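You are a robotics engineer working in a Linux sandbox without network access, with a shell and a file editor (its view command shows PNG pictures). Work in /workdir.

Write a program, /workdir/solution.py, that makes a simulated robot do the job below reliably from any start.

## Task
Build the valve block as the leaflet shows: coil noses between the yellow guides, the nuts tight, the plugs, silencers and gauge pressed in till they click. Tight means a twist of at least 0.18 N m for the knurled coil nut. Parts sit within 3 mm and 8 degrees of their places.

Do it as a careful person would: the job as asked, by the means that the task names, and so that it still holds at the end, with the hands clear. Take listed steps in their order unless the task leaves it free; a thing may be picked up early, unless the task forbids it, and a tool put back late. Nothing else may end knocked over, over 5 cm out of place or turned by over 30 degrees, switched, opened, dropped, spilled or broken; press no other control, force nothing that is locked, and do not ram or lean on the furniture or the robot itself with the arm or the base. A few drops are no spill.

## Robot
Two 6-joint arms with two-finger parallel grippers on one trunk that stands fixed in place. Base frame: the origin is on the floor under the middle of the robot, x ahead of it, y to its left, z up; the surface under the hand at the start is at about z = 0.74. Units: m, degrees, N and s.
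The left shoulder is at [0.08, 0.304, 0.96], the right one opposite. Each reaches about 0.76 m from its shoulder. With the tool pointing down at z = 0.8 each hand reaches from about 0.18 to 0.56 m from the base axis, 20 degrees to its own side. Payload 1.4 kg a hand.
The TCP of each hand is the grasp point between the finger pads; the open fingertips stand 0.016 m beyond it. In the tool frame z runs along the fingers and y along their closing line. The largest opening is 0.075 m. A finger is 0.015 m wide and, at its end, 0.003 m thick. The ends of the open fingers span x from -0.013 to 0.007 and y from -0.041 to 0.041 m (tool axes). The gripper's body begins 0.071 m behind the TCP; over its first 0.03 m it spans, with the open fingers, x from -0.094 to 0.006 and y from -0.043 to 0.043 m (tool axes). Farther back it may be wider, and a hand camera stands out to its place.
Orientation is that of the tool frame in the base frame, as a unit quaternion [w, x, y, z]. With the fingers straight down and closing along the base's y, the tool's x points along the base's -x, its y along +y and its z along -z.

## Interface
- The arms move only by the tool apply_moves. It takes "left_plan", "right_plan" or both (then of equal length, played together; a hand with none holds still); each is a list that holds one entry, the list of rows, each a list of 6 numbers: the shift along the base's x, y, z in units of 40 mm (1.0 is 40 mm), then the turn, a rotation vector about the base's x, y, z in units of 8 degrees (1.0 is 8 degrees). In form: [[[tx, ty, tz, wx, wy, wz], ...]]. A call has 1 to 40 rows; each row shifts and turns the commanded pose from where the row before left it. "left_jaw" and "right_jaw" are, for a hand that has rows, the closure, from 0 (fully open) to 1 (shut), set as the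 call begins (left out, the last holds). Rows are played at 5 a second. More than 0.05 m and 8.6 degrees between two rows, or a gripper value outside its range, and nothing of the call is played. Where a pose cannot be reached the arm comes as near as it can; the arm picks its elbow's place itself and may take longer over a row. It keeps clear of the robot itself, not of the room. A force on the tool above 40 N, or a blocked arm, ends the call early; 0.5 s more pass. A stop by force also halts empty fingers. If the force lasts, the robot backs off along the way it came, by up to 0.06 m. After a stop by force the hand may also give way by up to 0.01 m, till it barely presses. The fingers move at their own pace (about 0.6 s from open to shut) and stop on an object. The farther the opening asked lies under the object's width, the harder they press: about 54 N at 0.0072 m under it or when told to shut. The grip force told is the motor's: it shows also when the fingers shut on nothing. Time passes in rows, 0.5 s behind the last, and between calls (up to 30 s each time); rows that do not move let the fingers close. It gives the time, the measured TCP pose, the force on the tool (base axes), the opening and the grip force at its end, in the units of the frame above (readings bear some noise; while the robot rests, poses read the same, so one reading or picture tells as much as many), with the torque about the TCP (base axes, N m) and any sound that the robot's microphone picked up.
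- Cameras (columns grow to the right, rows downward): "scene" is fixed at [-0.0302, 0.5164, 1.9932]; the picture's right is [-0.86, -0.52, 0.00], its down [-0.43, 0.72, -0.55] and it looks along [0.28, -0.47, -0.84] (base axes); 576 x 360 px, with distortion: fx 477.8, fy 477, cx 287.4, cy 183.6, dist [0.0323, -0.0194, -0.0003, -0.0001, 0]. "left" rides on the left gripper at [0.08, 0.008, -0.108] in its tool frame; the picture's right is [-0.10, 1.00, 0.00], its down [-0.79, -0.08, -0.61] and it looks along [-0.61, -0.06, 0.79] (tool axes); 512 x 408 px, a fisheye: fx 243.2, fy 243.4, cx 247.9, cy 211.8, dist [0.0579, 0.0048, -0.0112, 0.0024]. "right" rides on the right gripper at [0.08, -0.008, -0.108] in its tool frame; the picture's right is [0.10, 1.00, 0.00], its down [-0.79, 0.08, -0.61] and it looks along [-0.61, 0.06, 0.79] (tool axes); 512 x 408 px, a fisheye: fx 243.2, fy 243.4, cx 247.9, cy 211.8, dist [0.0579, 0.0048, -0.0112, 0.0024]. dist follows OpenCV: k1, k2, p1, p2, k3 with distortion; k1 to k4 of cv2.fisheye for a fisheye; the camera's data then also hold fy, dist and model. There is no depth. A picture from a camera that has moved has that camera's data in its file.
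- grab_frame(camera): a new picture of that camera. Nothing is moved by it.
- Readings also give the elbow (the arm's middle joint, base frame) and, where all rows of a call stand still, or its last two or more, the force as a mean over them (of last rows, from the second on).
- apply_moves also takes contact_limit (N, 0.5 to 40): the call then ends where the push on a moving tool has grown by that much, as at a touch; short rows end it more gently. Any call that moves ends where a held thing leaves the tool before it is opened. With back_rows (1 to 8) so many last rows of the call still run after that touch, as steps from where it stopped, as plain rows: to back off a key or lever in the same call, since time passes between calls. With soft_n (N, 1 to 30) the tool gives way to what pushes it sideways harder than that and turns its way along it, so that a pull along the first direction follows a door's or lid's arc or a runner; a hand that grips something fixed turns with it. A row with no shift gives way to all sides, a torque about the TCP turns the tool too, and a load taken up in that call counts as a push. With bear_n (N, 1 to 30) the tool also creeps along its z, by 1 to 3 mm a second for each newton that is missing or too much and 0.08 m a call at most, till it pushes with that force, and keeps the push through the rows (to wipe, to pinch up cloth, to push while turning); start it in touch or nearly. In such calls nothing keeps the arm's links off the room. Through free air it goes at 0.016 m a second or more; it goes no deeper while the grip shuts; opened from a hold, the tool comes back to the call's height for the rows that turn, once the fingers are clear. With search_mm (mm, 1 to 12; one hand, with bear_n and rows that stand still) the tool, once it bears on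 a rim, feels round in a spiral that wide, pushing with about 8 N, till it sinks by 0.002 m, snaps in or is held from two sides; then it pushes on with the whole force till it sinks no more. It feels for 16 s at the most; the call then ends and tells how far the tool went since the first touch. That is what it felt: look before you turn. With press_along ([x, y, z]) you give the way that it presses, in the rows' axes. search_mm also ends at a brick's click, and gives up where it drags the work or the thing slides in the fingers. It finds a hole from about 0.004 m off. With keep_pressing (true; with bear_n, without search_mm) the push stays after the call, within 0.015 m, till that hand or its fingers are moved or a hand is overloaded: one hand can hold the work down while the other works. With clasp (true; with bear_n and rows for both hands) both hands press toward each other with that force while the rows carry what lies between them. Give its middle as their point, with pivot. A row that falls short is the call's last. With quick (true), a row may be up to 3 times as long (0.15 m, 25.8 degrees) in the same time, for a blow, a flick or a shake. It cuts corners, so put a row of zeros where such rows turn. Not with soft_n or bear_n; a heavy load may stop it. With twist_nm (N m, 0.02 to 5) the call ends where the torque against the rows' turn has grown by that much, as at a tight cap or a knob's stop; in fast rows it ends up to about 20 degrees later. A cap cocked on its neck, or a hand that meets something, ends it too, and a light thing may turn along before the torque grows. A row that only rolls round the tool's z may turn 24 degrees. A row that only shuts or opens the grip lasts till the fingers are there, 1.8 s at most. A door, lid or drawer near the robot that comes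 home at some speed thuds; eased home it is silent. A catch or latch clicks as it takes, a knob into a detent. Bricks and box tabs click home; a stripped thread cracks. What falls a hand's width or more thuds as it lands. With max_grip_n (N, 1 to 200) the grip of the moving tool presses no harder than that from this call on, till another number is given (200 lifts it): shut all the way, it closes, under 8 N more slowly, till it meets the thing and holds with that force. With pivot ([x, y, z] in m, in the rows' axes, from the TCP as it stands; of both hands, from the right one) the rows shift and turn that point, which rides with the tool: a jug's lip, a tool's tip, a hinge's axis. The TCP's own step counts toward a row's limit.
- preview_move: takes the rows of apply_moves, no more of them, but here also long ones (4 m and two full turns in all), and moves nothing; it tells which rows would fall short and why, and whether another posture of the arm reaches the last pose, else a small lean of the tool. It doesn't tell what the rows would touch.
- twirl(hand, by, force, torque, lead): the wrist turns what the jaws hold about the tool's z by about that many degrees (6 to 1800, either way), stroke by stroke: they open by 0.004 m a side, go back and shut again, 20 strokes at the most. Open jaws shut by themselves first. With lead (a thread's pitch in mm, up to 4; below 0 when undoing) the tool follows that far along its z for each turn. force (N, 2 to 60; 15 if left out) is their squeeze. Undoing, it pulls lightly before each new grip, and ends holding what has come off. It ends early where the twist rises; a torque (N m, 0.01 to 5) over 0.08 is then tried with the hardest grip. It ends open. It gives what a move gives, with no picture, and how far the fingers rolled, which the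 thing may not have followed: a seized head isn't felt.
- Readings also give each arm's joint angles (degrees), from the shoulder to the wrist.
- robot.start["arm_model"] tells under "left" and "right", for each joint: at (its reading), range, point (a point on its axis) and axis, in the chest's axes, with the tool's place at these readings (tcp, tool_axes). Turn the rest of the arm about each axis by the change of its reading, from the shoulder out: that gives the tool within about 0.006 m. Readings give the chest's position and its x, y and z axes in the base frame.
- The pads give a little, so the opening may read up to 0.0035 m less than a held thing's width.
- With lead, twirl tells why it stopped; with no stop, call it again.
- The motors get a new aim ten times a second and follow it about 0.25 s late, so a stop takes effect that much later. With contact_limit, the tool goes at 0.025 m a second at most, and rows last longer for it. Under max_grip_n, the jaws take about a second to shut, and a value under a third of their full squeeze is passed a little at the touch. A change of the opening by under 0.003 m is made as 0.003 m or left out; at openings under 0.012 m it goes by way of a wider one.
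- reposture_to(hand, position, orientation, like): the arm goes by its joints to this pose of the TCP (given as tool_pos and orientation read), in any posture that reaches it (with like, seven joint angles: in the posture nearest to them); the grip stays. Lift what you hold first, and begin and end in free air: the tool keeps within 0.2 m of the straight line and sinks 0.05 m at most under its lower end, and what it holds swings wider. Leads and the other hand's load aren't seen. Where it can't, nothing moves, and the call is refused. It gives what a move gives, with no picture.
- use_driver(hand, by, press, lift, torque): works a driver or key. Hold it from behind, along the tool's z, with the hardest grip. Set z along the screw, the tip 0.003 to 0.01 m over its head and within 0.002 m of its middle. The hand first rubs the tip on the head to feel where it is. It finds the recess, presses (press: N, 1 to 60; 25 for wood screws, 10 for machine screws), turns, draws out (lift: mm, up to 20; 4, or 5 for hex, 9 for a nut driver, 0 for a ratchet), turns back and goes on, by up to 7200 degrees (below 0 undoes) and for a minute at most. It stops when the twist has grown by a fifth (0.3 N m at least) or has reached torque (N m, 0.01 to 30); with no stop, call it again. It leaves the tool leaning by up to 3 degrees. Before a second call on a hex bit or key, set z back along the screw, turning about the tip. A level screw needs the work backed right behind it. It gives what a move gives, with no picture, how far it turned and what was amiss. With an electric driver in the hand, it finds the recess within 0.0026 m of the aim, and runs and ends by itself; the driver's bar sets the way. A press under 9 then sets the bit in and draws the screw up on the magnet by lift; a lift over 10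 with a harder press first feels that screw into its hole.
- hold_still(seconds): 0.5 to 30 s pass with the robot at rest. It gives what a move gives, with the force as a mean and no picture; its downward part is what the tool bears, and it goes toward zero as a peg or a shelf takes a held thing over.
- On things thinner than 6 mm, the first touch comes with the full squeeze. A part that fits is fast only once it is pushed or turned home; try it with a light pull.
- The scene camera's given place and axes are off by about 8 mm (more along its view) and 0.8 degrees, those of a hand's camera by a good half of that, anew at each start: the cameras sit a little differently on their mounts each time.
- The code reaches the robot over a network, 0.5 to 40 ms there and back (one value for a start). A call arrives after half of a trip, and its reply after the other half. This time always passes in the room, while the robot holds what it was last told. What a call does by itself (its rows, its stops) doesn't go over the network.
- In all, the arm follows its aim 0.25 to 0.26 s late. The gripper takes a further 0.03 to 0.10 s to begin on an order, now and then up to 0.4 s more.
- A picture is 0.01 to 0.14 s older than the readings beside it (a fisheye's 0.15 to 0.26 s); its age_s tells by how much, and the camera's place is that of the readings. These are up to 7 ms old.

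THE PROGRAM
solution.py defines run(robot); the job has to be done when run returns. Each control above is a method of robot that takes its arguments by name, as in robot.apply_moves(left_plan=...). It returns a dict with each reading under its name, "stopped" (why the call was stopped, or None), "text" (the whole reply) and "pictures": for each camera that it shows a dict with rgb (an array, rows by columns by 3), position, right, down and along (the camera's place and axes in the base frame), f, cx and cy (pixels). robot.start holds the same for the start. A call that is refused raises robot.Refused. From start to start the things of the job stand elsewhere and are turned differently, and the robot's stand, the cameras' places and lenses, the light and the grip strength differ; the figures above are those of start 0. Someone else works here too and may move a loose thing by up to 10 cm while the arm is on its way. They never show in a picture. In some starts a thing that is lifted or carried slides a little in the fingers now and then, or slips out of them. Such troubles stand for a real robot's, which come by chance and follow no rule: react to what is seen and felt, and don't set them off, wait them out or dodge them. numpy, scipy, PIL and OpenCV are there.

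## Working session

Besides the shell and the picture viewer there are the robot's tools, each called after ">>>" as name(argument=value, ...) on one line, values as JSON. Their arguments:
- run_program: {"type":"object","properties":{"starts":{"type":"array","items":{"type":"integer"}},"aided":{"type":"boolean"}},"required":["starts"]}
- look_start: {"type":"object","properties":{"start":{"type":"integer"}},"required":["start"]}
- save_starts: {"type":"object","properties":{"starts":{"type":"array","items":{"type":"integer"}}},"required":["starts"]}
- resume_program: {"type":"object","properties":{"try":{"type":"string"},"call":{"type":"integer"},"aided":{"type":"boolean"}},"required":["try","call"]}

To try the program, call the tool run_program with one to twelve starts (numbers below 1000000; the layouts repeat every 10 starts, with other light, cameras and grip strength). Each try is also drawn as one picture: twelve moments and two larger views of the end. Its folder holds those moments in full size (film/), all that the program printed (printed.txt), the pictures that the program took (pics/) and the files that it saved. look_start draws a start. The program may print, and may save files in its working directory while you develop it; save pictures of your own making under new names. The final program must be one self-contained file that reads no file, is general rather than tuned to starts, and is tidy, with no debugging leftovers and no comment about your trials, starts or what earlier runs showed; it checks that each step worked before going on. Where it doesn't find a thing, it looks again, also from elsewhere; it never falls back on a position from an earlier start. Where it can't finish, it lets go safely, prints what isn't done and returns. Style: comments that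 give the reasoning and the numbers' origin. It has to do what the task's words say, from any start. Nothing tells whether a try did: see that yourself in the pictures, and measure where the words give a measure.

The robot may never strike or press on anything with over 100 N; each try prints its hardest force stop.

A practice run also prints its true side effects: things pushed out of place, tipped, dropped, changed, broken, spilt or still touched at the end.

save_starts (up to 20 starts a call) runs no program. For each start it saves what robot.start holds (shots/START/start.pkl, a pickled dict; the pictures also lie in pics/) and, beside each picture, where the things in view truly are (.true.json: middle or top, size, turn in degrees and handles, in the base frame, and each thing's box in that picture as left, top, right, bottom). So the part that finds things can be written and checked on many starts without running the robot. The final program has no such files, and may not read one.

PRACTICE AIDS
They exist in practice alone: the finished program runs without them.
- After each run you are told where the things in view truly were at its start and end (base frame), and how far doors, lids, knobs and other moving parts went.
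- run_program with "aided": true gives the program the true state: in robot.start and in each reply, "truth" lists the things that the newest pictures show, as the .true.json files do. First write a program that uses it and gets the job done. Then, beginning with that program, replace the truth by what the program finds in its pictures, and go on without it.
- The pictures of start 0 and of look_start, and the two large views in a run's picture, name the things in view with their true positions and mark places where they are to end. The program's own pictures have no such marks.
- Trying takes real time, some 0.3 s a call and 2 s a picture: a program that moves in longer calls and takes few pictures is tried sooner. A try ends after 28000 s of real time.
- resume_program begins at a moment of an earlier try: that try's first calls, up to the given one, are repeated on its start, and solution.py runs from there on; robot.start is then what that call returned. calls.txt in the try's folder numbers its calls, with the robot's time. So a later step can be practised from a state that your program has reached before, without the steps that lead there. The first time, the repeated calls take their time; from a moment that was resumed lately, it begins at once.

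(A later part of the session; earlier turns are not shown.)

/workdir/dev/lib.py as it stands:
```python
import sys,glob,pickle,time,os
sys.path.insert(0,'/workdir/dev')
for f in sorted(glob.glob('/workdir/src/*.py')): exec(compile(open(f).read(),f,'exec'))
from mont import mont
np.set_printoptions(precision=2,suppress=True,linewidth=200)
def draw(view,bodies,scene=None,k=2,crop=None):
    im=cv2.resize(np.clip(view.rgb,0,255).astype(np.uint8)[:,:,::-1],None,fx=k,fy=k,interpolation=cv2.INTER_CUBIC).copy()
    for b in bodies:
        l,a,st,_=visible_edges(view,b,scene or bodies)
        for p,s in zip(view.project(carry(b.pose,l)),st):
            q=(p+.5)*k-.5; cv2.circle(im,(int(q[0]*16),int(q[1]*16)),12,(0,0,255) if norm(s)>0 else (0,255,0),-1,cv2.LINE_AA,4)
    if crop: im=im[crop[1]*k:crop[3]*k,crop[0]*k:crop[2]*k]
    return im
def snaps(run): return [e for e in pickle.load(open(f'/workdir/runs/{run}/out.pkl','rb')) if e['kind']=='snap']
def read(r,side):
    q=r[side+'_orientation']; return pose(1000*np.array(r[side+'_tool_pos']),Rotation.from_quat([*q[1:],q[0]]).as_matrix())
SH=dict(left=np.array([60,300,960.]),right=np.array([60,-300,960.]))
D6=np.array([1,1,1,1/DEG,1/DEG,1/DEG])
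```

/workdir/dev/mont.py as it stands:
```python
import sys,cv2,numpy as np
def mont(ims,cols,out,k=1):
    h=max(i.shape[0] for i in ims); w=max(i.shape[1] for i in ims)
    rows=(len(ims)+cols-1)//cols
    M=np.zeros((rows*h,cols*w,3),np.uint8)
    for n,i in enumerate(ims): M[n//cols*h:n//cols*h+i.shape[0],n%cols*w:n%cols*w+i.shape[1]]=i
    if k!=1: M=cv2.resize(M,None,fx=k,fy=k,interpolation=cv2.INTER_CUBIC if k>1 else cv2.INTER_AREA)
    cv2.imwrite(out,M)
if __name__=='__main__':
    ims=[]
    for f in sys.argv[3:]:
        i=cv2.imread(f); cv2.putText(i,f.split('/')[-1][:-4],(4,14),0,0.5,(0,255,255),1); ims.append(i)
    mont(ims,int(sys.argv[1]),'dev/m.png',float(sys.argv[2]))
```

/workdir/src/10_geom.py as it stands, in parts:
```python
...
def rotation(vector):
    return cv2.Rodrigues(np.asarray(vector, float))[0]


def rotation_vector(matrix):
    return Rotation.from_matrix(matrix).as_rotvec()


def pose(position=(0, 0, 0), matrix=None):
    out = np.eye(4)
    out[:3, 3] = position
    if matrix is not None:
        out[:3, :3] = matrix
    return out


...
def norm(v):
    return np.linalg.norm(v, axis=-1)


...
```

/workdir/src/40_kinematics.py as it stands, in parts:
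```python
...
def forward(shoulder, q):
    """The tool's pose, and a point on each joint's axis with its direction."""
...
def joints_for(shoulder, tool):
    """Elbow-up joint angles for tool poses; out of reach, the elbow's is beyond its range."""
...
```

View /workdir/dev/m.png

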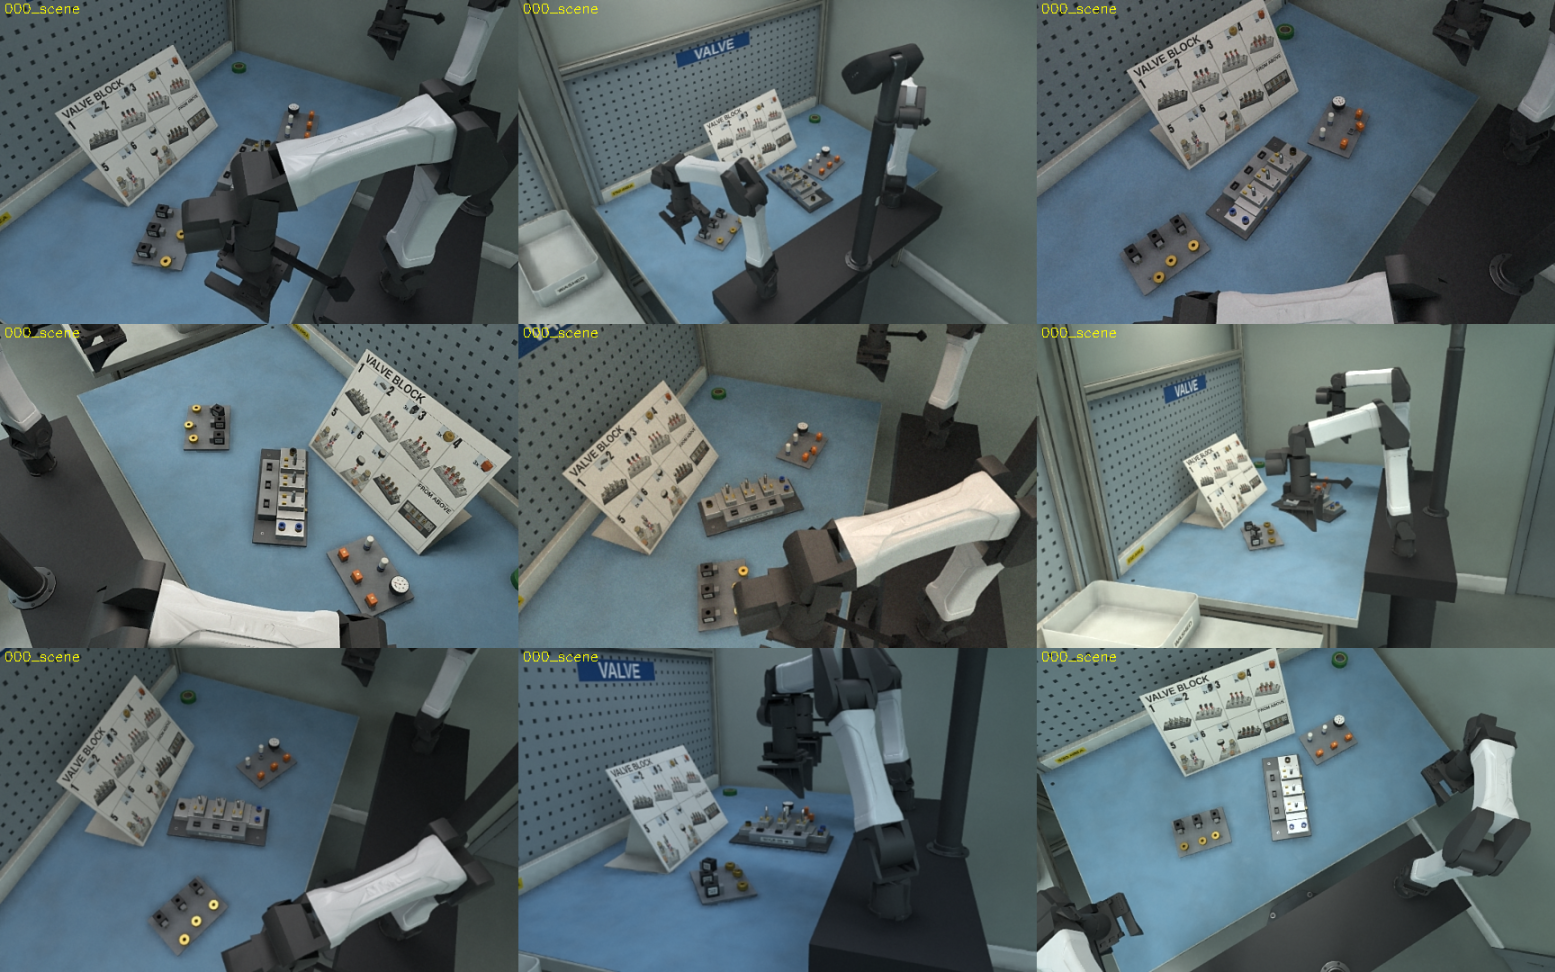

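```bash
cd /workdir && cat > dev/t8.py <<'E'
from lib import *
L=[e for e in pickle.load(open('runs/005_start0/out.pkl','rb')) if e['kind']=='go']
for i,e in enumerate(L):
    qc=joints_for(SH['right'],pose(e['cp']*1000,e['cR'])); T=read(e['r'],'right'); q=joints_for(SH['right'],T)
    if i%2==0: print(i,e['tag'],round(e['r']['t'],1),(e['cp']*1000).round(1),T[:3,3],(qc-q)/DEG)
print(L[5]['r']['text'])
E
python3 dev/t8.py
```

```text
0  3.9 [ 450. -200.  900.] [ 451.8 -201.4  901.2] [ 0.29 -0.01  0.29 -0.   -0.17  0.3 ]
2 ax0 5.4 [ 452. -200.  900.] [ 452.  -200.7  901.7] [ 0.19  0.39 -0.21  0.12 -0.27  0.19]
4 ax0 6.8 [ 454. -200.  900.] [ 455.1 -199.4  901.6] [ 0.01 -0.06  0.47 -0.24 -0.14  0.02]
6 ax0 8.2 [ 456. -200.  900.] [ 456.2 -200.1  901.2] [ 0.07  0.16  0.02 -0.02 -0.15  0.08]
8 ax0 9.6 [ 456. -200.  900.] [ 456.4 -199.8  901.2] [ 0.04  0.1   0.12 -0.06 -0.15  0.05]
10 ax0 11.1 [ 454. -200.  900.] [ 455.9 -200.4  900. ] [ 0.18 -0.36  0.56 -0.15 -0.19  0.18]
12 ax0 12.5 [ 452. -200.  900.] [ 451.3 -200.6  897.6] [ 0.16 -0.53  0.26 -0.37 -0.29  0.15]
14 ax0 13.9 [ 450. -200.  900.] [ 449.7 -201.8  898.1] [ 0.34 -0.64  0.55 -0.65 -0.34  0.32]
16 ax0 15.3 [ 448. -200.  900.] [ 446.8 -201.8  898. ] [ 0.27 -0.46  0.24 -0.54 -0.22  0.26]
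18 ax0 16.7 [ 446. -200.  900.] [ 444.2 -201.9  897.3] [ 0.25 -0.36 -0.09 -0.32 -0.22  0.36]
20 ax0 18.2 [ 444. -200.  900.] [ 442.5 -201.1  897.9] [ 0.2  -0.31 -0.02 -0.31 -0.31  0.3 ]
22 ax0 19.6 [ 444. -200.  900.] [ 441.4 -201.1  897.5] [ 0.17 -0.2  -0.29 -0.26 -0.32  0.26]
24 ax0 21.0 [ 446. -200.  900.] [ 444.2 -201.6  899.7] [ 0.23  0.29 -0.52  0.04 -0.23  0.22]
26 ax0 22.4 [ 448. -200.  900.] [ 446.6 -200.3  900.3] [ 0.04  0.49 -0.69  0.36 -0.16  0.16]
28 ax0 23.9 [ 450. -200.  900.] [ 448.9 -199.9  900.8] [ 0.05  0.45 -0.5   0.24 -0.26  0.05]
30 ax1 25.3 [ 450. -198.  900.] [ 450.4 -198.6  901.2] [ 0.18  0.17  0.02 -0.   -0.29  0.3 ]
32 ax1 26.7 [ 450. -196.  900.] [ 450.6 -196.   901.2] [ 0.16  0.11  0.11 -0.01 -0.4   0.26]
34 ax1 28.1 [ 450. -194.  900.] [ 450.4 -194.9  901.4] [ 0.27  0.21 -0.01  0.   -0.42  0.37]
36 ax1 29.5 [ 450. -194.  900.] [ 450.3 -194.   901.4] [ 0.15  0.18  0.04 -0.02 -0.4   0.25]
38 ax1 31.0 [ 450. -196.  900.] [ 450.4 -194.7  901.4] [-0.06  0.07  0.22 -0.1  -0.24 -0.06]
40 ax1 32.4 [ 450. -198.  900.] [ 450.7 -196.4  901.6] [-0.08 -0.01  0.38 -0.19 -0.23 -0.19]
42 ax1 33.8 [ 450. -200.  900.] [ 450.1 -197.5  901.1] [-0.21 -0.05  0.33 -0.21 -0.21 -0.43]
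44 ax1 35.2 [ 450. -202.  900.] [ 448.4 -200.1  898.8] [-0.2  -0.2   0.02 -0.24 -0.18 -0.43]
46 ax1 36.7 [ 450. -204.  900.] [ 449.  -202.6  899.1] [-0.11 -0.29  0.24 -0.36 -0.19 -0.35]
48 ax1 38.1 [ 450. -206.  900.] [ 449.9 -205.3  899. ] [-0.04 -0.36  0.33 -0.28 -0.07 -0.27]
50 ax1 39.5 [ 450. -206.  900.] [ 448.8 -204.7  898.2] [-0.16 -0.41  0.21 -0.34 -0.1  -0.16]
52 ax1 40.9 [ 450. -204.  900.] [ 448.5 -204.8  898.1] [ 0.11 -0.23 -0.09 -0.22 -0.15  0.11]
54 ax1 42.4 [ 450. -202.  900.] [ 448.9 -204.3  899.1] [ 0.32 -0.09 -0.08 -0.26 -0.17  0.31]
56 ax1 43.8 [ 450. -200.  900.] [ 449.2 -202.2  899.3] [ 0.3  -0.04 -0.11 -0.17 -0.16  0.41]
58 ax2 45.2 [ 450. -200.  902.] [ 450.2 -201.6  901. ] [ 0.23 -0.07 -0.12  0.11 -0.11  0.36]
60 ax2 46.6 [ 450. -200.  904.] [ 450.8 -200.6  902.8] [ 0.16 -0.14 -0.06  0.25 -0.19  0.28]
62 ax2 48.0 [ 450. -200.  906.] [ 450.6 -199.8  904.8] [ 0.05 -0.14 -0.06  0.25 -0.18  0.17]
64 ax2 49.5 [ 450. -200.  906.] [ 450.6 -199.9  905.7] [ 0.06 -0.1   0.09  0.06 -0.18  0.18]
66 ax2 50.9 [ 450. -200.  904.] [ 449.8 -200.2  904. ] [ 0.09 -0.12  0.18 -0.24 -0.22  0.21]
68 ax2 52.3 [ 450. -200.  902.] [ 450.  -200.5  903.1] [ 0.13 -0.11  0.41 -0.48 -0.23  0.25]
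70 ax2 53.7 [ 450. -200.  900.] [ 449.6 -200.5  901.2] [ 0.13 -0.02  0.3  -0.47 -0.22  0.12]
72 ax2 55.1 [ 450. -200.  898.] [ 449.1 -200.8  899.7] [ 0.16  0.02  0.36 -0.67 -0.24  0.15]
74 ax2 56.6 [ 450. -200.  896.] [ 449.6 -200.6  897.9] [ 0.14  0.14  0.22 -0.42 -0.2   0.14]
76 ax2 58.0 [ 450. -200.  894.] [ 449.8 -199.7  896.3] [ 0.01  0.17  0.26 -0.39 -0.17  0.13]
78 ax2 59.4 [ 450. -200.  894.] [ 449.8 -200.   896.5] [ 0.05  0.2   0.27 -0.42 -0.17  0.06]
80 ax2 60.8 [ 450. -200.  896.] [ 450.  -200.3  896.8] [ 0.1   0.1   0.03 -0.08 -0.17  0.11]
82 ax2 62.3 [ 450. -200.  898.] [ 449.9 -200.4  897.3] [ 0.11  0.06 -0.26  0.25 -0.18  0.12]
84 ax2 63.7 [ 450. -200.  900.] [ 449.3 -200.6  898.3] [ 0.13 -0.06 -0.3   0.18 -0.22  0.13]
86 rest 66.7 [ 450. -200.  900.] [ 449.4 -200.6  898.3] [ 0.14 -0.08 -0.27  0.16 -0.22  0.13]
88 rest 69.7 [ 450. -200.  900.] [ 449.5 -200.6  898.4] [ 0.14 -0.1  -0.22  0.13 -0.22  0.13]
90 rest 72.8 [ 450. -200.  900.] [ 449.5 -200.5  898.5] [ 0.13 -0.1  -0.19  0.11 -0.21  0.12]
92 rest 75.8 [ 450. -200.  900.] [ 449.6 -200.5  898.6] [ 0.12 -0.   -0.32  0.26 -0.2   0.13]
94 rest 78.8 [ 450. -200.  900.] [ 449.6 -200.5  898.7] [ 0.08 -0.01 -0.28  0.21 -0.08  0.09]
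t: 7.5
left_tool_pos: [0.3103, 0.3688, 0.9728]
left_orientation: [-0.004, -0.001, 1.0, 0.008]
left_wrist_force: [1.1, -0.5, -0.3]
left_moment: [0.01, 0.0, -0.01]
left_width: 0.075
left_grasp_force: 0.0
left_joint angles: [-12.6, 6.8, 0.0, 99.1, 74.3, 91.0, -12.5]
left_elbow: [0.11, 0.3109, 1.2218]
right_tool_pos: [0.4556, -0.1998, 0.9012]
right_orientation: [0.088, -0.087, 0.992, 0.009]
right_wrist_force: [-3.0, 0.1, -0.9]
right_moment: [0.02, -0.04, 0.02]
right_width: 0.075
right_grasp_force: 0.0
right_joint angles: [14.0, 31.9, 0.0, 80.7, 57.2, 90.5, 3.9]
right_elbow: [0.215, -0.2608, 1.184]
right joints allow a turn about the tool's z of: [110.0, -120.0]
chest position: [0.0, 0.0002, 0.9601]
chest axes: [[1.0, 0.0, 0.0], [0.0, 1.0, 0.0], [0.0, 0.0, 1.0]]
```

```bash
cd /workdir && df -h . | tail -1; ls runs/005_start10 runs/005_start10/pics | head -20; cat runs/005_start10/pics/002_right.json 2>/dev/null| head -40; head -5 runs/005_start10/calls.txt; du -sh runs/005_start10/*
cat > dev/build.py <<'E'
import sys,glob
src=''.join(open(f).read().rstrip()+'\n\n\n' for f in sorted(glob.glob('/workdir/src/*.py')))
extra=''.join(open('/workdir/dev/'+f).read()+'\n' for f in sys.argv[1:])
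open('/workdir/solution.py','w').write((src+extra).rstrip()+'\n'); compile(src+extra,'s','exec'); print(len((src+extra).split('\n')),'lines')
E
cat > dev/x1.py <<'E'
import pickle
SH=dict(left=np.array([60,300,960.]),right=np.array([60,-300,960.]))
LOG=[]
def ori(yaw,tilt): return rotation(UP*yaw*DEG)@rotation([0,-tilt*DEG,0])@np.diag([-1.,1,-1])
class A:
    def __init__(s,robot,side): s.robot,s.side=robot,side; s.take(robot.start); s.cmd=s.T.copy()
    def take(s,r):
        s.r=r; q=r[s.side+'_orientation']; s.T=pose(1000*np.array(r[s.side+'_tool_pos']),Rotation.from_quat([*q[1:],q[0]]).as_matrix()); s.q=joints_for(SH[s.side],s.T)
    def rep(s,T):
        q=Rotation.from_matrix(T[:3,:3]).as_quat(); r=s.robot.reposture_to(hand=s.side,position=list(T[:3,3]/1000),orientation=[q[3],*q[:3]]); s.take(r); s.cmd=T.copy(); print('rep',r['t'],s.T[:3,3]-T[:3,3],r['stopped'])
    def play(s,Ts,**kw):
        rows=[]
        for T in Ts:
            rows.append([*map(float,(T[:3,3]-s.cmd[:3,3])/40),*map(float,rotation_vector(T[:3,:3]@s.cmd[:3,:3].T)/DEG/8)]); s.cmd=T
        s.take(s.robot.apply_moves(**{s.side+'_plan':[rows]},**kw))
    def playq(s,qs,**kw): s.play(forward(SH[s.side],np.array(qs))[0],**kw)
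    def qc(s): return joints_for(SH[s.side],s.cmd)
    def go(s,p,R,tail=1,**kw):
        T=pose(p,R); w=rotation_vector(R@s.cmd[:3,:3].T); d=T[:3,3]-s.cmd[:3,3]; n=int(max(1,np.ceil(norm(d)/35),np.ceil(norm(w)/DEG/8)))
        s.play([pose(s.cmd[:3,3]+d*k/n,rotation(w*k/n)@s.cmd[:3,:3]) for k in range(1,n+1)]+[T]*tail,**kw)
    def snap(s,tag,other=None):
        r=s.robot.grab_frame(camera=s.side); LOG.append(dict(kind='snap',side=s.side,pic=r['pictures'][s.side],r={k:v for k,v in s.r.items() if k not in('pictures','truth')},truth=r.get('truth'),tag=tag)); return r.get('truth')
def run(robot):
    arms={s:A(robot,s) for s in SH}; things={}
    for side,sg in(('left',1),('right',-1)):
        a=arms[side]; LOG.append(dict(kind='snap',side=side,pic=robot.start['pictures'][side],r={k:v for k,v in robot.start.items() if k not in('pictures','truth')},truth=None,tag='start'))
        a.rep(pose((250,sg*500,1000),ori(sg*20,10)))
    for side,sg in(('left',1),('right',-1)):
        a=arms[side]
        for p,y,t in(((450,sg*330,1000),0,15),((470,sg*90,1010),-sg*10,20)):
            a.go(p,ori(y,t))
            for th in a.snap('survey') or []:
                if 'holder' in th['name'] or 'manifold' in th['name']: things[th['name']]=th
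        for name in('solenoid holder' if sg>0 else 'fittings holder','valve manifold'):
            c=np.array(things[name]['centre'])*1000; az=np.degrees(np.arctan2(c[1]-sg*300,c[0]-60)); far=np.hypot(c[0]-60,c[1]-sg*300)
            for z,back,daz in((900,-10,0),(830,10,25)) if 'holder' in name else ((905,10,0),):
                out=np.array([np.cos(az*DEG),np.sin(az*DEG),0]); p=np.r_[c[:2],z]-out*(back+max(0,far-570)); a.go(p,ori(az+daz,15 if far<480 else 27)); a.snap(name)
            a.go(a.cmd[:3,3]+[0,0,70],a.cmd[:3,:3],tail=0)
        a.go((250,sg*500,1000),ori(sg*20,10))
    pickle.dump(LOG,open('out.pkl','wb'))
E
python3 dev/build.py x1.py
```

```text
/dev/vda        252G  1.6G   80G   2% /
runs/005_start10:
calls.txt
film
film.png
out.pkl
pics
printed.txt
solution.py

runs/005_start10/pics:
000_left.json
000_left.png
000_right.json
000_right.png
000_scene.json
000_scene.png
003_right.json
003_right.png
005_right.json
005_right.png
1 1.6 s apply_moves
2 3.1 s apply_moves
3 3.1 s grab_frame
4 4.9 s apply_moves
5 4.9 s grab_frame
4.0K	runs/005_start10/calls.txt
2.9M	runs/005_start10/film
1.5M	runs/005_start10/film.png
26M	runs/005_start10/out.pkl
14M	runs/005_start10/pics
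0	runs/005_start10/printed.txt
8.0K	runs/005_start10/solution.py
565 lines
```

>>> run_program(starts=[10,11,12,13,14,15,16,17,18,19], aided=true)

```text
start 10: the program ran to its end; ended at 35 s after 28 calls; force stops 0; side effects: none; picture: runs/006_start10/film.png
truly, at the start (base frame, m): valve manifold middle [0.448, -0.192, 0.791], turned 7.0 degrees; solenoid coil middle [0.538, 0.142, 0.765], turned -73.0 degrees; solenoid coil middle [0.555, 0.085, 0.765], turned -73.0 degrees; solenoid coil middle [0.572, 0.027, 0.765], turned -73.0 degrees; knurled coil nut middle [0.474, 0.123, 0.758], turned -73.0 degrees; knurled coil nut middle [0.492, 0.066, 0.758], turned -73.0 degrees; knurled coil nut middle [0.509, 0.023, 0.759], turned 107.0 degrees; indicator plug middle [0.455, -0.372, 0.764], turned -90.0 degrees; indicator plug middle [0.445, -0.417, 0.764], turned -118.0 degrees; indicator plug middle [0.443, -0.496, 0.764], turned 96.0 degrees; silencer middle [0.521, -0.372, 0.773], turned -90.0 degrees; silencer middle [0.522, -0.432, 0.773], turned -90.0 degrees; pressure gauge middle [0.522, -0.492, 0.771], turned -90.0 degrees; fittings holder middle [0.492, -0.432, 0.752], turned -90.0 degrees; solenoid holder middle [0.526, 0.076, 0.749], turned -73.0 degrees
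truly, at the end (base frame, m): valve manifold middle [0.448, -0.192, 0.791], turned 7.0 degrees; solenoid coil middle [0.538, 0.142, 0.765], turned -73.0 degrees; solenoid coil middle [0.555, 0.085, 0.765], turned -73.0 degrees; solenoid coil middle [0.572, 0.027, 0.765], turned -73.0 degrees; knurled coil nut middle [0.474, 0.123, 0.758], turned -73.0 degrees; knurled coil nut middle [0.492, 0.066, 0.758], turned -73.0 degrees; knurled coil nut middle [0.509, 0.023, 0.759], turned 107.0 degrees; indicator plug middle [0.455, -0.372, 0.764], turned -90.0 degrees; indicator plug middle [0.445, -0.417, 0.764], turned -118.0 degrees; indicator plug middle [0.443, -0.496, 0.764], turned 96.0 degrees; silencer middle [0.521, -0.372, 0.773], turned -90.0 degrees; silencer middle [0.522, -0.432, 0.773], turned -90.0 degrees; pressure gauge middle [0.522, -0.492, 0.771], turned -90.0 degrees; fittings holder middle [0.492, -0.432, 0.752], turned -90.0 degrees
rep 1.1 [-0.5  0.9 -2.4] None
rep 2.3 [ 0.4 -0.8  1.7] None

start 11: the program ran to its end; ended at 36 s after 28 calls; force stops 0; side effects: none; picture: runs/006_start11/film.png
truly, at the start (base frame, m): valve manifold middle [0.53, 0.104, 0.791], turned 99.0 degrees; solenoid coil middle [0.598, 0.462, 0.765], turned -70.0 degrees; solenoid coil middle [0.618, 0.406, 0.765], turned -70.0 degrees; solenoid coil middle [0.639, 0.349, 0.765], turned -70.0 degrees; knurled coil nut middle [0.541, 0.462, 0.758], turned -47.0 degrees; knurled coil nut middle [0.556, 0.383, 0.758], turned -70.0 degrees; knurled coil nut middle [0.577, 0.327, 0.758], turned -70.0 degrees; indicator plug middle [0.435, -0.125, 0.764], turned -74.0 degrees; indicator plug middle [0.452, -0.182, 0.764], turned -74.0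 degrees; indicator plug middle [0.469, -0.24, 0.764], turned -74.0 degrees; silencer middle [0.498, -0.106, 0.773], turned -74.0 degrees; silencer middle [0.515, -0.163, 0.773], turned -74.0 degrees; pressure gauge middle [0.532, -0.221, 0.771], turned -74.0 degrees; fittings holder middle [0.486, -0.172, 0.752], turned -74.0 degrees; solenoid holder middle [0.59, 0.396, 0.749], turned -70.0 degrees
truly, at the end (base frame, m): valve manifold middle [0.53, 0.104, 0.791], turned 99.0 degrees; solenoid coil middle [0.598, 0.462, 0.765], turned -70.0 degrees; solenoid coil middle [0.618, 0.406, 0.765], turned -70.0 degrees; solenoid coil middle [0.639, 0.349, 0.765], turned -70.0 degrees; knurled coil nut middle [0.541, 0.462, 0.758], turned -47.0 degrees; knurled coil nut middle [0.556, 0.383, 0.758], turned -70.0 degrees; knurled coil nut middle [0.577, 0.327, 0.758], turned -70.0 degrees; indicator plug middle [0.435, -0.125, 0.764], turned -74.0 degrees; indicator plug middle [0.452, -0.182, 0.764], turned -74.0 degrees; indicator plug middle [0.469, -0.24, 0.764], turned -74.0 degrees; silencer middle [0.498, -0.106, 0.773], turned -74.0 degrees; silencer middle [0.515, -0.163, 0.773], turned -74.0 degrees; pressure gauge middle [0.532, -0.221, 0.771], turned -74.0 degrees; solenoid holder middle [0.59, 0.396, 0.749], turned -70.0 degrees
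rep 0.8 [ 0.5 -0.2 -0.8] None
rep 1.8 [ 0.2 -1.7 -0.5] None

start 12: the program ran to its end; ended at 35 s after 28 calls; force stops 0; side effects: none; picture: runs/006_start12/film.png
truly, at the start (base frame, m): valve manifold middle [0.439, -0.182, 0.791], turned -2.0 degrees; solenoid coil middle [0.453, 0.282, 0.765], turned -66.0 degrees; solenoid coil middle [0.477, 0.227, 0.765], turned -66.0 degrees; solenoid coil middle [0.502, 0.172, 0.765], turned -66.0 degrees; knurled coil nut middle [0.393, 0.255, 0.758], turned -66.0 degrees; knurled coil nut middle [0.403, 0.189, 0.758], turned 56.0 degrees; knurled coil nut middle [0.425, 0.133, 0.758], turned 112.0 degrees; indicator plug middle [0.432, -0.316, 0.764], turned -80.0 degrees; indicator plug middle [0.442, -0.375, 0.764], turned -80.0 degrees; indicator plug middle [0.452, -0.434, 0.764], turned -80.0 degrees; silencer middle [0.497, -0.305, 0.773], turned -80.0 degrees; silencer middle [0.507, -0.364, 0.773], turned -80.0 degrees; pressure gauge middle [0.517, -0.423, 0.771], turned -80.0 degrees; solenoid holder middle [0.45, 0.215, 0.749], turned -66.0 degrees; fittings holder middle [0.477, -0.369, 0.752], turned -80.0 degrees
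truly, at the end (base frame, m): valve manifold middle [0.439, -0.182, 0.791], turned -2.0 degrees; solenoid coil middle [0.453, 0.282, 0.765], turned -66.0 degrees; solenoid coil middle [0.477, 0.227, 0.765], turned -66.0 degrees; solenoid coil middle [0.502, 0.172, 0.765], turned -66.0 degrees; knurled coil nut middle [0.393, 0.255, 0.758], turned -66.0 degrees; knurled coil nut middle [0.403, 0.189, 0.758], turned 56.0 degrees; knurled coil nut middle [0.425, 0.133, 0.758], turned 112.0 degrees; indicator plug middle [0.432, -0.316, 0.764], turned -80.0 degrees; indicator plug middle [0.442, -0.375, 0.764], turned -80.0 degrees; indicator plug middle [0.452, -0.434, 0.764], turned -80.0 degrees; silencer middle [0.497, -0.305, 0.773], turned -80.0 degrees; silencer middle [0.507, -0.364, 0.773], turned -80.0 degrees; pressure gauge middle [0.517, -0.423, 0.771], turned -80.0 degrees; fittings holder middle [0.477, -0.369, 0.752], turned -80.0 degrees; solenoid holder middle [0.45, 0.215, 0.749], turned -66.0 degrees
rep 1.1 [ 0.6 -0.3 -2.6] None
rep 2.0 [-1.  -1.1 -0.4] None

start 13: the program ran to its end; ended at 35 s after 28 calls; force stops 0; side effects: none; picture: runs/006_start13/film.png
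truly, at the start (base frame, m): valve manifold middle [0.548, 0.109, 0.791], turned 94.0 degrees; solenoid coil middle [0.649, 0.446, 0.765], turned -103.0 degrees; solenoid coil middle [0.636, 0.388, 0.765], turned -103.0 degrees; solenoid coil middle [0.622, 0.329, 0.765], turned -103.0 degrees; knurled coil nut middle [0.564, 0.447, 0.758], turned -176.0 degrees; knurled coil nut middle [0.571, 0.403, 0.758], turned -103.0 degrees; knurled coil nut middle [0.558, 0.344, 0.758], turned -103.0 degrees; indicator plug middle [0.443, -0.126, 0.764], turned -77.0 degrees; indicator plug middle [0.441, -0.204, 0.764], turned 158.0 degrees; indicator plug middle [0.469, -0.243, 0.764], turned -77.0 degrees; silencer middle [0.507, -0.112, 0.773], turned -77.0 degrees; silencer middle [0.521, -0.17, 0.773], turned -77.0 degrees; pressure gauge middle [0.534, -0.229, 0.771], turned -77.0 degrees; fittings holder middle [0.491, -0.177, 0.752], turned -77.0 degrees; solenoid holder middle [0.606, 0.395, 0.749], turned -103.0 degrees
truly, at the end (base frame, m): valve manifold middle [0.548, 0.109, 0.791], turned 94.0 degrees; solenoid coil middle [0.649, 0.446, 0.765], turned -103.0 degrees; solenoid coil middle [0.636, 0.388, 0.765], turned -103.0 degrees; solenoid coil middle [0.622, 0.329, 0.765], turned -103.0 degrees; knurled coil nut middle [0.564, 0.447, 0.758], turned -176.0 degrees; knurled coil nut middle [0.571, 0.403, 0.758], turned -103.0 degrees; knurled coil nut middle [0.558, 0.344, 0.758], turned -103.0 degrees; indicator plug middle [0.443, -0.126, 0.764], turned -77.0 degrees; indicator plug middle [0.441, -0.204, 0.764], turned 158.0 degrees; indicator plug middle [0.469, -0.243, 0.764], turned -77.0 degrees; silencer middle [0.507, -0.112, 0.773],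 turned -77.0 degrees; silencer middle [0.521, -0.17, 0.773], turned -77.0 degrees; pressure gauge middle [0.534, -0.229, 0.771], turned -77.0 degrees; fittings holder middle [0.491, -0.177, 0.752], turned -77.0 degrees
rep 0.8 [-0.8 -0.8 -2.3] None
rep 1.8 [-0.5  0.2 -1.9] None

start 14: the program ran to its end; ended at 36 s after 28 calls; force stops 0; side effects: none; picture: runs/006_start14/film.png
truly, at the start (base frame, m): valve manifold middle [0.546, -0.014, 0.791], turned -127.0 degrees; solenoid coil middle [0.544, 0.328, 0.765], turned -158.0 degrees; solenoid coil middle [0.523, 0.284, 0.765], turned -122.0 degrees; solenoid coil middle [0.491, 0.233, 0.765], turned -122.0 degrees; knurled coil nut middle [0.499, 0.369, 0.758], turned -122.0 degrees; knurled coil nut middle [0.448, 0.321, 0.758], turned 79.0 degrees; knurled coil nut middle [0.435, 0.268, 0.758], turned -122.0 degrees; indicator plug middle [0.561, -0.243, 0.764], turned -99.0 degrees; indicator plug middle [0.552, -0.302, 0.764], turned -99.0 degrees; indicator plug middle [0.543, -0.361, 0.764], turned -99.0 degrees; silencer middle [0.627, -0.253, 0.773], turned -99.0 degrees; silencer middle [0.617, -0.313, 0.773], turned -99.0 degrees; pressure gauge middle [0.608, -0.372, 0.771], turned -99.0 degrees; solenoid holder middle [0.498, 0.299, 0.749], turned -122.0 degrees
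truly, at the end (base frame, m): valve manifold middle [0.546, -0.014, 0.791], turned -127.0 degrees; solenoid coil middle [0.544, 0.328, 0.765], turned -158.0 degrees; solenoid coil middle [0.523, 0.284, 0.765], turned -122.0 degrees; solenoid coil middle [0.491, 0.233, 0.765], turned -122.0 degrees; indicator plug middle [0.561, -0.243, 0.764], turned -99.0 degrees; indicator plug middle [0.552, -0.302, 0.764], turned -99.0 degrees; indicator plug middle [0.543, -0.361, 0.764], turned -99.0 degrees; silencer middle [0.627, -0.253, 0.773], turned -99.0 degrees; silencer middle [0.617, -0.313, 0.773], turned -99.0 degrees; pressure gauge middle [0.608, -0.372, 0.771], turned -99.0 degrees; solenoid holder middle [0.498, 0.299, 0.749], turned -122.0 degrees
rep 1.6 [ 1.9  0.8 -1.3] None
rep 2.4 [ 0.8 -0.5 -1. ] None

start 15: the program ran to its end; ended at 36 s after 28 calls; force stops 0; side effects: none; picture: runs/006_start15/film.png
truly, at the start (base frame, m): valve manifold middle [0.557, 0.02, 0.791], turned -144.0 degrees; solenoid coil middle [0.531, 0.372, 0.765], turned -64.0 degrees; solenoid coil middle [0.557, 0.318, 0.765], turned -64.0 degrees; solenoid coil middle [0.583, 0.264, 0.765], turned -64.0 degrees; knurled coil nut middle [0.471, 0.344, 0.758], turned -64.0 degrees; knurled coil nut middle [0.497, 0.29, 0.758], turned -64.0 degrees; knurled coil nut middle [0.499, 0.243, 0.758], turned 47.0 degrees; indicator plug middle [0.443, -0.22, 0.764], turned -100.0 degrees; indicator plug middle [0.423, -0.259, 0.764], turned 97.0 degrees; indicator plug middle [0.421, -0.338, 0.764], turned -100.0 degrees; silencer middle [0.508, -0.232, 0.773], turned -100.0 degrees; silencer middle [0.497, -0.291, 0.773], turned -100.0 degrees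; pressure gauge middle [0.486, -0.35, 0.771], turned -100.0 degrees; fittings holder middle [0.467, -0.285, 0.752], turned -100.0 degrees; solenoid holder middle [0.53, 0.305, 0.749], turned -64.0 degrees
truly, at the end (base frame, m): valve manifold middle [0.557, 0.02, 0.791], turned -144.0 degrees; solenoid coil middle [0.531, 0.372, 0.765], turned -64.0 degrees; solenoid coil middle [0.557, 0.318, 0.765], turned -64.0 degrees; solenoid coil middle [0.583, 0.264, 0.765], turned -64.0 degrees; knurled coil nut middle [0.471, 0.344, 0.758], turned -64.0 degrees; knurled coil nut middle [0.497, 0.29, 0.758], turned -64.0 degrees; knurled coil nut middle [0.499, 0.243, 0.758], turned 47.0 degrees; indicator plug middle [0.443, -0.22, 0.764], turned -100.0 degrees; indicator plug middle [0.423, -0.259, 0.764], turned 97.0 degrees; indicator plug middle [0.421, -0.338, 0.764], turned -100.0 degrees; silencer middle [0.508, -0.232, 0.773], turned -100.0 degrees; silencer middle [0.497, -0.291, 0.773], turned -100.0 degrees; pressure gauge middle [0.486, -0.35, 0.771], turned -100.0 degrees; fittings holder middle [0.467, -0.285, 0.752], turned -100.0 degrees; solenoid holder middle [0.53, 0.305, 0.749], turned -64.0 degrees
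rep 0.9 [0.2 1.1 0. ] None
rep 1.8 [-1.   0.8 -2.2] None

start 16: the program ran to its end; ended at 34 s after 28 calls; force stops 0; side effects: none; picture: runs/006_start16/film.png
truly, at the start (base frame, m): valve manifold middle [0.454, -0.18, 0.791], turned 157.0 degrees; solenoid coil middle [0.565, 0.172, 0.765], turned -59.0 degrees; solenoid coil middle [0.586, 0.11, 0.765], turned -116.0 degrees; solenoid coil middle [0.627, 0.069, 0.765], turned -59.0 degrees; knurled coil nut middle [0.514, 0.153, 0.759], turned -87.0 degrees; knurled coil nut middle [0.539, 0.087, 0.758], turned -59.0 degrees; knurled coil nut middle [0.57, 0.035, 0.758], turned -59.0 degrees; indicator plug middle [0.442, -0.346, 0.764], turned 161.0 degrees; indicator plug middle [0.425, -0.403, 0.764], turned -89.0 degrees; indicator plug middle [0.426, -0.463, 0.764], turned -89.0 degrees; silencer middle [0.489, -0.342, 0.773], turned -89.0 degrees; silencer middle [0.489, -0.386, 0.773], turned -47.0 degrees; pressure gauge middle [0.492, -0.462, 0.771], turned -89.0 degrees; fittings holder middle [0.461, -0.403, 0.752], turned -89.0 degrees; solenoid holder middle [0.57, 0.105, 0.749], turned -59.0 degrees
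truly, at the end (base frame, m): valve manifold middle [0.454, -0.18, 0.791], turned 157.0 degrees; solenoid coil middle [0.565, 0.172, 0.765], turned -59.0 degrees; solenoid coil middle [0.586, 0.11, 0.765], turned -116.0 degrees; solenoid coil middle [0.627, 0.069, 0.765], turned -59.0 degrees; knurled coil nut middle [0.514, 0.153, 0.759], turned -87.0 degrees; knurled coil nut middle [0.539, 0.087, 0.758], turned -59.0 degrees; knurled coil nut middle [0.57, 0.035, 0.758], turned -59.0 degrees; indicator plug middle [0.442, -0.346, 0.764], turned 161.0 degrees; indicator plug middle [0.425, -0.403, 0.764], turned -89.0 degrees; indicator plug middle [0.426, -0.463, 0.764], turned -89.0 degrees; silencer middle [0.489, -0.342, 0.773], turned -89.0 degrees; silencer middle [0.489, -0.386, 0.773], turned -47.0 degrees; pressure gauge middle [0.492, -0.462, 0.771], turned -89.0 degrees; fittings holder middle [0.461, -0.403, 0.752], turned -89.0 degrees
rep 1.1 [ 0.1  0.5 -1.6] None
rep 2.0 [-2.8  0.3 -2.6] None

start 17: the program ran to its end; ended at 34 s after 28 calls; force stops 1, the hardest at 40 N; side effects: none; picture: runs/006_start17/film.png
truly, at the start (base frame, m): valve manifold middle [0.585, 0.125, 0.791], turned -167.0 degrees; solenoid coil middle [0.599, 0.459, 0.765], turned -114.0 degrees; solenoid coil middle [0.575, 0.404, 0.765], turned -114.0 degrees; solenoid coil middle [0.55, 0.35, 0.765], turned -114.0 degrees; knurled coil nut middle [0.523, 0.483, 0.758], turned -18.0 degrees; knurled coil nut middle [0.514, 0.431, 0.758], turned -114.0 degrees; knurled coil nut middle [0.49, 0.376, 0.758], turned -114.0 degrees; indicator plug middle [0.522, -0.077, 0.764], turned -118.0 degrees; indicator plug middle [0.493,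 -0.13, 0.764], turned -118.0 degrees; indicator plug middle [0.465, -0.183, 0.764], turned -118.0 degrees; silencer middle [0.58, -0.109, 0.773], turned -118.0 degrees; silencer middle [0.558, -0.177, 0.773], turned -102.0 degrees; pressure gauge middle [0.523, -0.214, 0.771], turned -118.0 degrees; solenoid holder middle [0.547, 0.417, 0.749], turned -114.0 degrees; fittings holder middle [0.525, -0.147, 0.752], turned -118.0 degrees
truly, at the end (base frame, m): valve manifold middle [0.585, 0.125, 0.791], turned -167.0 degrees; solenoid coil middle [0.599, 0.459, 0.765], turned -114.0 degrees; solenoid coil middle [0.575, 0.404, 0.765], turned -114.0 degrees; solenoid coil middle [0.55, 0.35, 0.765], turned -114.0 degrees; knurled coil nut middle [0.523, 0.483, 0.758], turned -18.0 degrees; knurled coil nut middle [0.514, 0.431, 0.758], turned -114.0 degrees; knurled coil nut middle [0.49, 0.376, 0.758], turned -114.0 degrees; indicator plug middle [0.522, -0.077, 0.764], turned -118.0 degrees; indicator plug middle [0.493, -0.13, 0.764], turned -118.0 degrees; indicator plug middle [0.465, -0.183, 0.764], turned -118.0 degrees; silencer middle [0.58, -0.109, 0.773], turned -118.0 degrees; silencer middle [0.558, -0.177, 0.773], turned -102.0 degrees; pressure gauge middle [0.523, -0.214, 0.771], turned -118.0 degrees; solenoid holder middle [0.547, 0.417, 0.749], turned -114.0 degrees; fittings holder middle [0.525, -0.147, 0.752], turned -118.0 degrees
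rep 0.9 [-1.2 -0.8 -2.1] None
rep 1.9 [ 18.1  35.  -15.8] stopped (right hand): the arm was blocked (forearm on something outside); the commanded pose is now the measured one

start 18: the program ran to its end; ended at 34 s after 28 calls; force stops 0; side effects: none; picture: runs/006_start18/film.png
truly, at the start (base frame, m): valve manifold middle [0.404, -0.239, 0.791], turned -179.0 degrees; solenoid coil middle [0.447, 0.153, 0.765], turned -53.0 degrees; solenoid coil middle [0.483, 0.105, 0.765], turned -53.0 degrees; solenoid coil middle [0.521, 0.036, 0.765], turned 81.0 degrees; knurled coil nut middle [0.394, 0.113, 0.758], turned -53.0 degrees; knurled coil nut middle [0.432, 0.052, 0.759], turned 114.0 degrees; knurled coil nut middle [0.467, 0.018, 0.758], turned -53.0 degrees; indicator plug middle [0.367, -0.372, 0.764], turned -79.0 degrees; indicator plug middle [0.356, -0.417, 0.764], turned 15.0 degrees; indicator plug middle [0.389, -0.49, 0.764], turned -79.0 degrees; silencer middle [0.432, -0.36, 0.773], turned -79.0 degrees; silencer middle [0.443, -0.419, 0.773], turned -79.0 degrees; pressure gauge middle [0.454, -0.478, 0.771], turned -79.0 degrees; solenoid holder middle [0.459, 0.087, 0.749], turned -53.0 degrees; fittings holder middle [0.413, -0.425, 0.752], turned -79.0 degrees
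truly, at the end (base frame, m): valve manifold middle [0.404, -0.239, 0.791], turned -179.0 degrees; solenoid coil middle [0.447, 0.153, 0.765], turned -53.0 degrees; solenoid coil middle [0.483, 0.105, 0.765], turned -53.0 degrees; solenoid coil middle [0.521, 0.036, 0.765], turned 81.0 degrees; knurled coil nut middle [0.394, 0.113, 0.758], turned -53.0 degrees; knurled coil nut middle [0.432, 0.052, 0.759], turned 114.0 degrees; knurled coil nut middle [0.467, 0.018, 0.758], turned -53.0 degrees; indicator plug middle [0.367, -0.372, 0.764], turned -79.0 degrees; indicator plug middle [0.356, -0.417, 0.764], turned 15.0 degrees; indicator plug middle [0.389, -0.49, 0.764], turned -79.0 degrees; silencer middle [0.432, -0.36, 0.773], turned -79.0 degrees; silencer middle [0.443, -0.419, 0.773], turned -79.0 degrees; pressure gauge middle [0.454, -0.478, 0.771], turned -79.0 degrees; fittings holder middle [0.413, -0.425, 0.752], turned -79.0 degrees
rep 1.8 [ 0.4  1.1 -0.7] None
rep 2.8 [-1.   0.  -0.2] None

start 19: the program ran to its end; ended at 36 s after 28 calls; force stops 0; side effects: none; picture: runs/006_start19/film.png
truly, at the start (base frame, m): valve manifold middle [0.5, -0.156, 0.791], turned 158.0 degrees; solenoid coil middle [0.572, 0.2, 0.765], turned -102.0 degrees; solenoid coil middle [0.559, 0.142, 0.765], turned -102.0 degrees; solenoid coil middle [0.546, 0.083, 0.765], turned -102.0 degrees; knurled coil nut middle [0.507, 0.214, 0.758], turned -102.0 degrees; knurled coil nut middle [0.494, 0.156, 0.758], turned -102.0 degrees; knurled coil nut middle [0.49, 0.112, 0.758], turned 72.0 degrees; indicator plug middle [0.574, -0.334, 0.764], turned -89.0 degrees; indicator plug middle [0.574, -0.394, 0.764], turned -89.0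 degrees; indicator plug middle [0.575, -0.454, 0.764], turned -89.0 degrees; silencer middle [0.64, -0.333, 0.773], turned -89.0 degrees; silencer middle [0.64, -0.393, 0.773], turned -89.0 degrees; pressure gauge middle [0.641, -0.453, 0.771], turned -89.0 degrees; solenoid holder middle [0.529, 0.148, 0.749], turned -102.0 degrees; fittings holder middle [0.61, -0.393, 0.752], turned -89.0 degrees
truly, at the end (base frame, m): valve manifold middle [0.5, -0.156, 0.791], turned 158.0 degrees; solenoid coil middle [0.572, 0.2, 0.765], turned -102.0 degrees; solenoid coil middle [0.559, 0.142, 0.765], turned -102.0 degrees; solenoid coil middle [0.546, 0.083, 0.765], turned -102.0 degrees; knurled coil nut middle [0.507, 0.214, 0.758], turned -102.0 degrees; knurled coil nut middle [0.494, 0.156, 0.758], turned -102.0 degrees; knurled coil nut middle [0.49, 0.112, 0.758], turned 72.0 degrees; indicator plug middle [0.574, -0.334, 0.764], turned -89.0 degrees; indicator plug middle [0.574, -0.394, 0.764], turned -89.0 degrees; indicator plug middle [0.575, -0.454, 0.764], turned -89.0 degrees; silencer middle [0.64, -0.333, 0.773], turned -89.0 degrees; silencer middle [0.64, -0.393, 0.773], turned -89.0 degrees; pressure gauge middle [0.641, -0.453, 0.771], turned -89.0 degrees; fittings holder middle [0.61, -0.393, 0.752], turned -89.0 degrees
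rep 1.1 [-1.   0.4 -3.1] None
rep 2.4 [ 0.2 -1.5 -1.1] None
```

View /workdir/runs/006_start17/film.png

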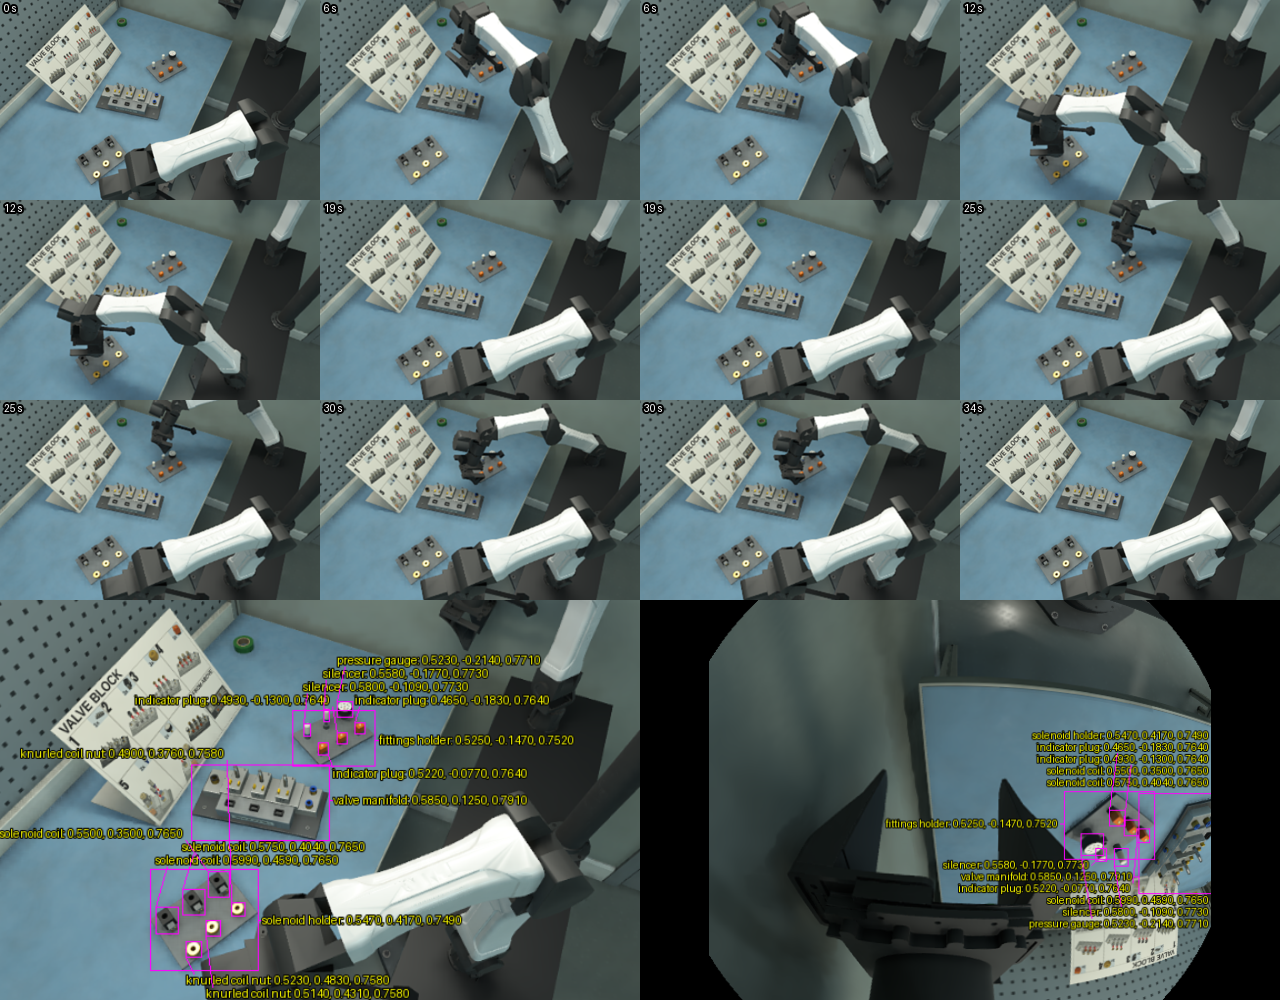

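```bash
cd /workdir && cat > dev/t4.py <<'E'
from lib import *
ims=[]
for s in (17,11,15,10):
    S=snaps(f'006_start{s}')
    for i in (1,7,8): ims.append(S[i]['pic']['rgb'][::-1,::-1,::-1].copy())
mont(ims,3,'dev/m.png')
E
python3 dev/t4.py; cat runs/006_start17/calls.txt | head -4
```

```text
1 0.9 s reposture_to
2 1.9 s reposture_to
3 4.2 s apply_moves
4 4.3 s grab_frame
```

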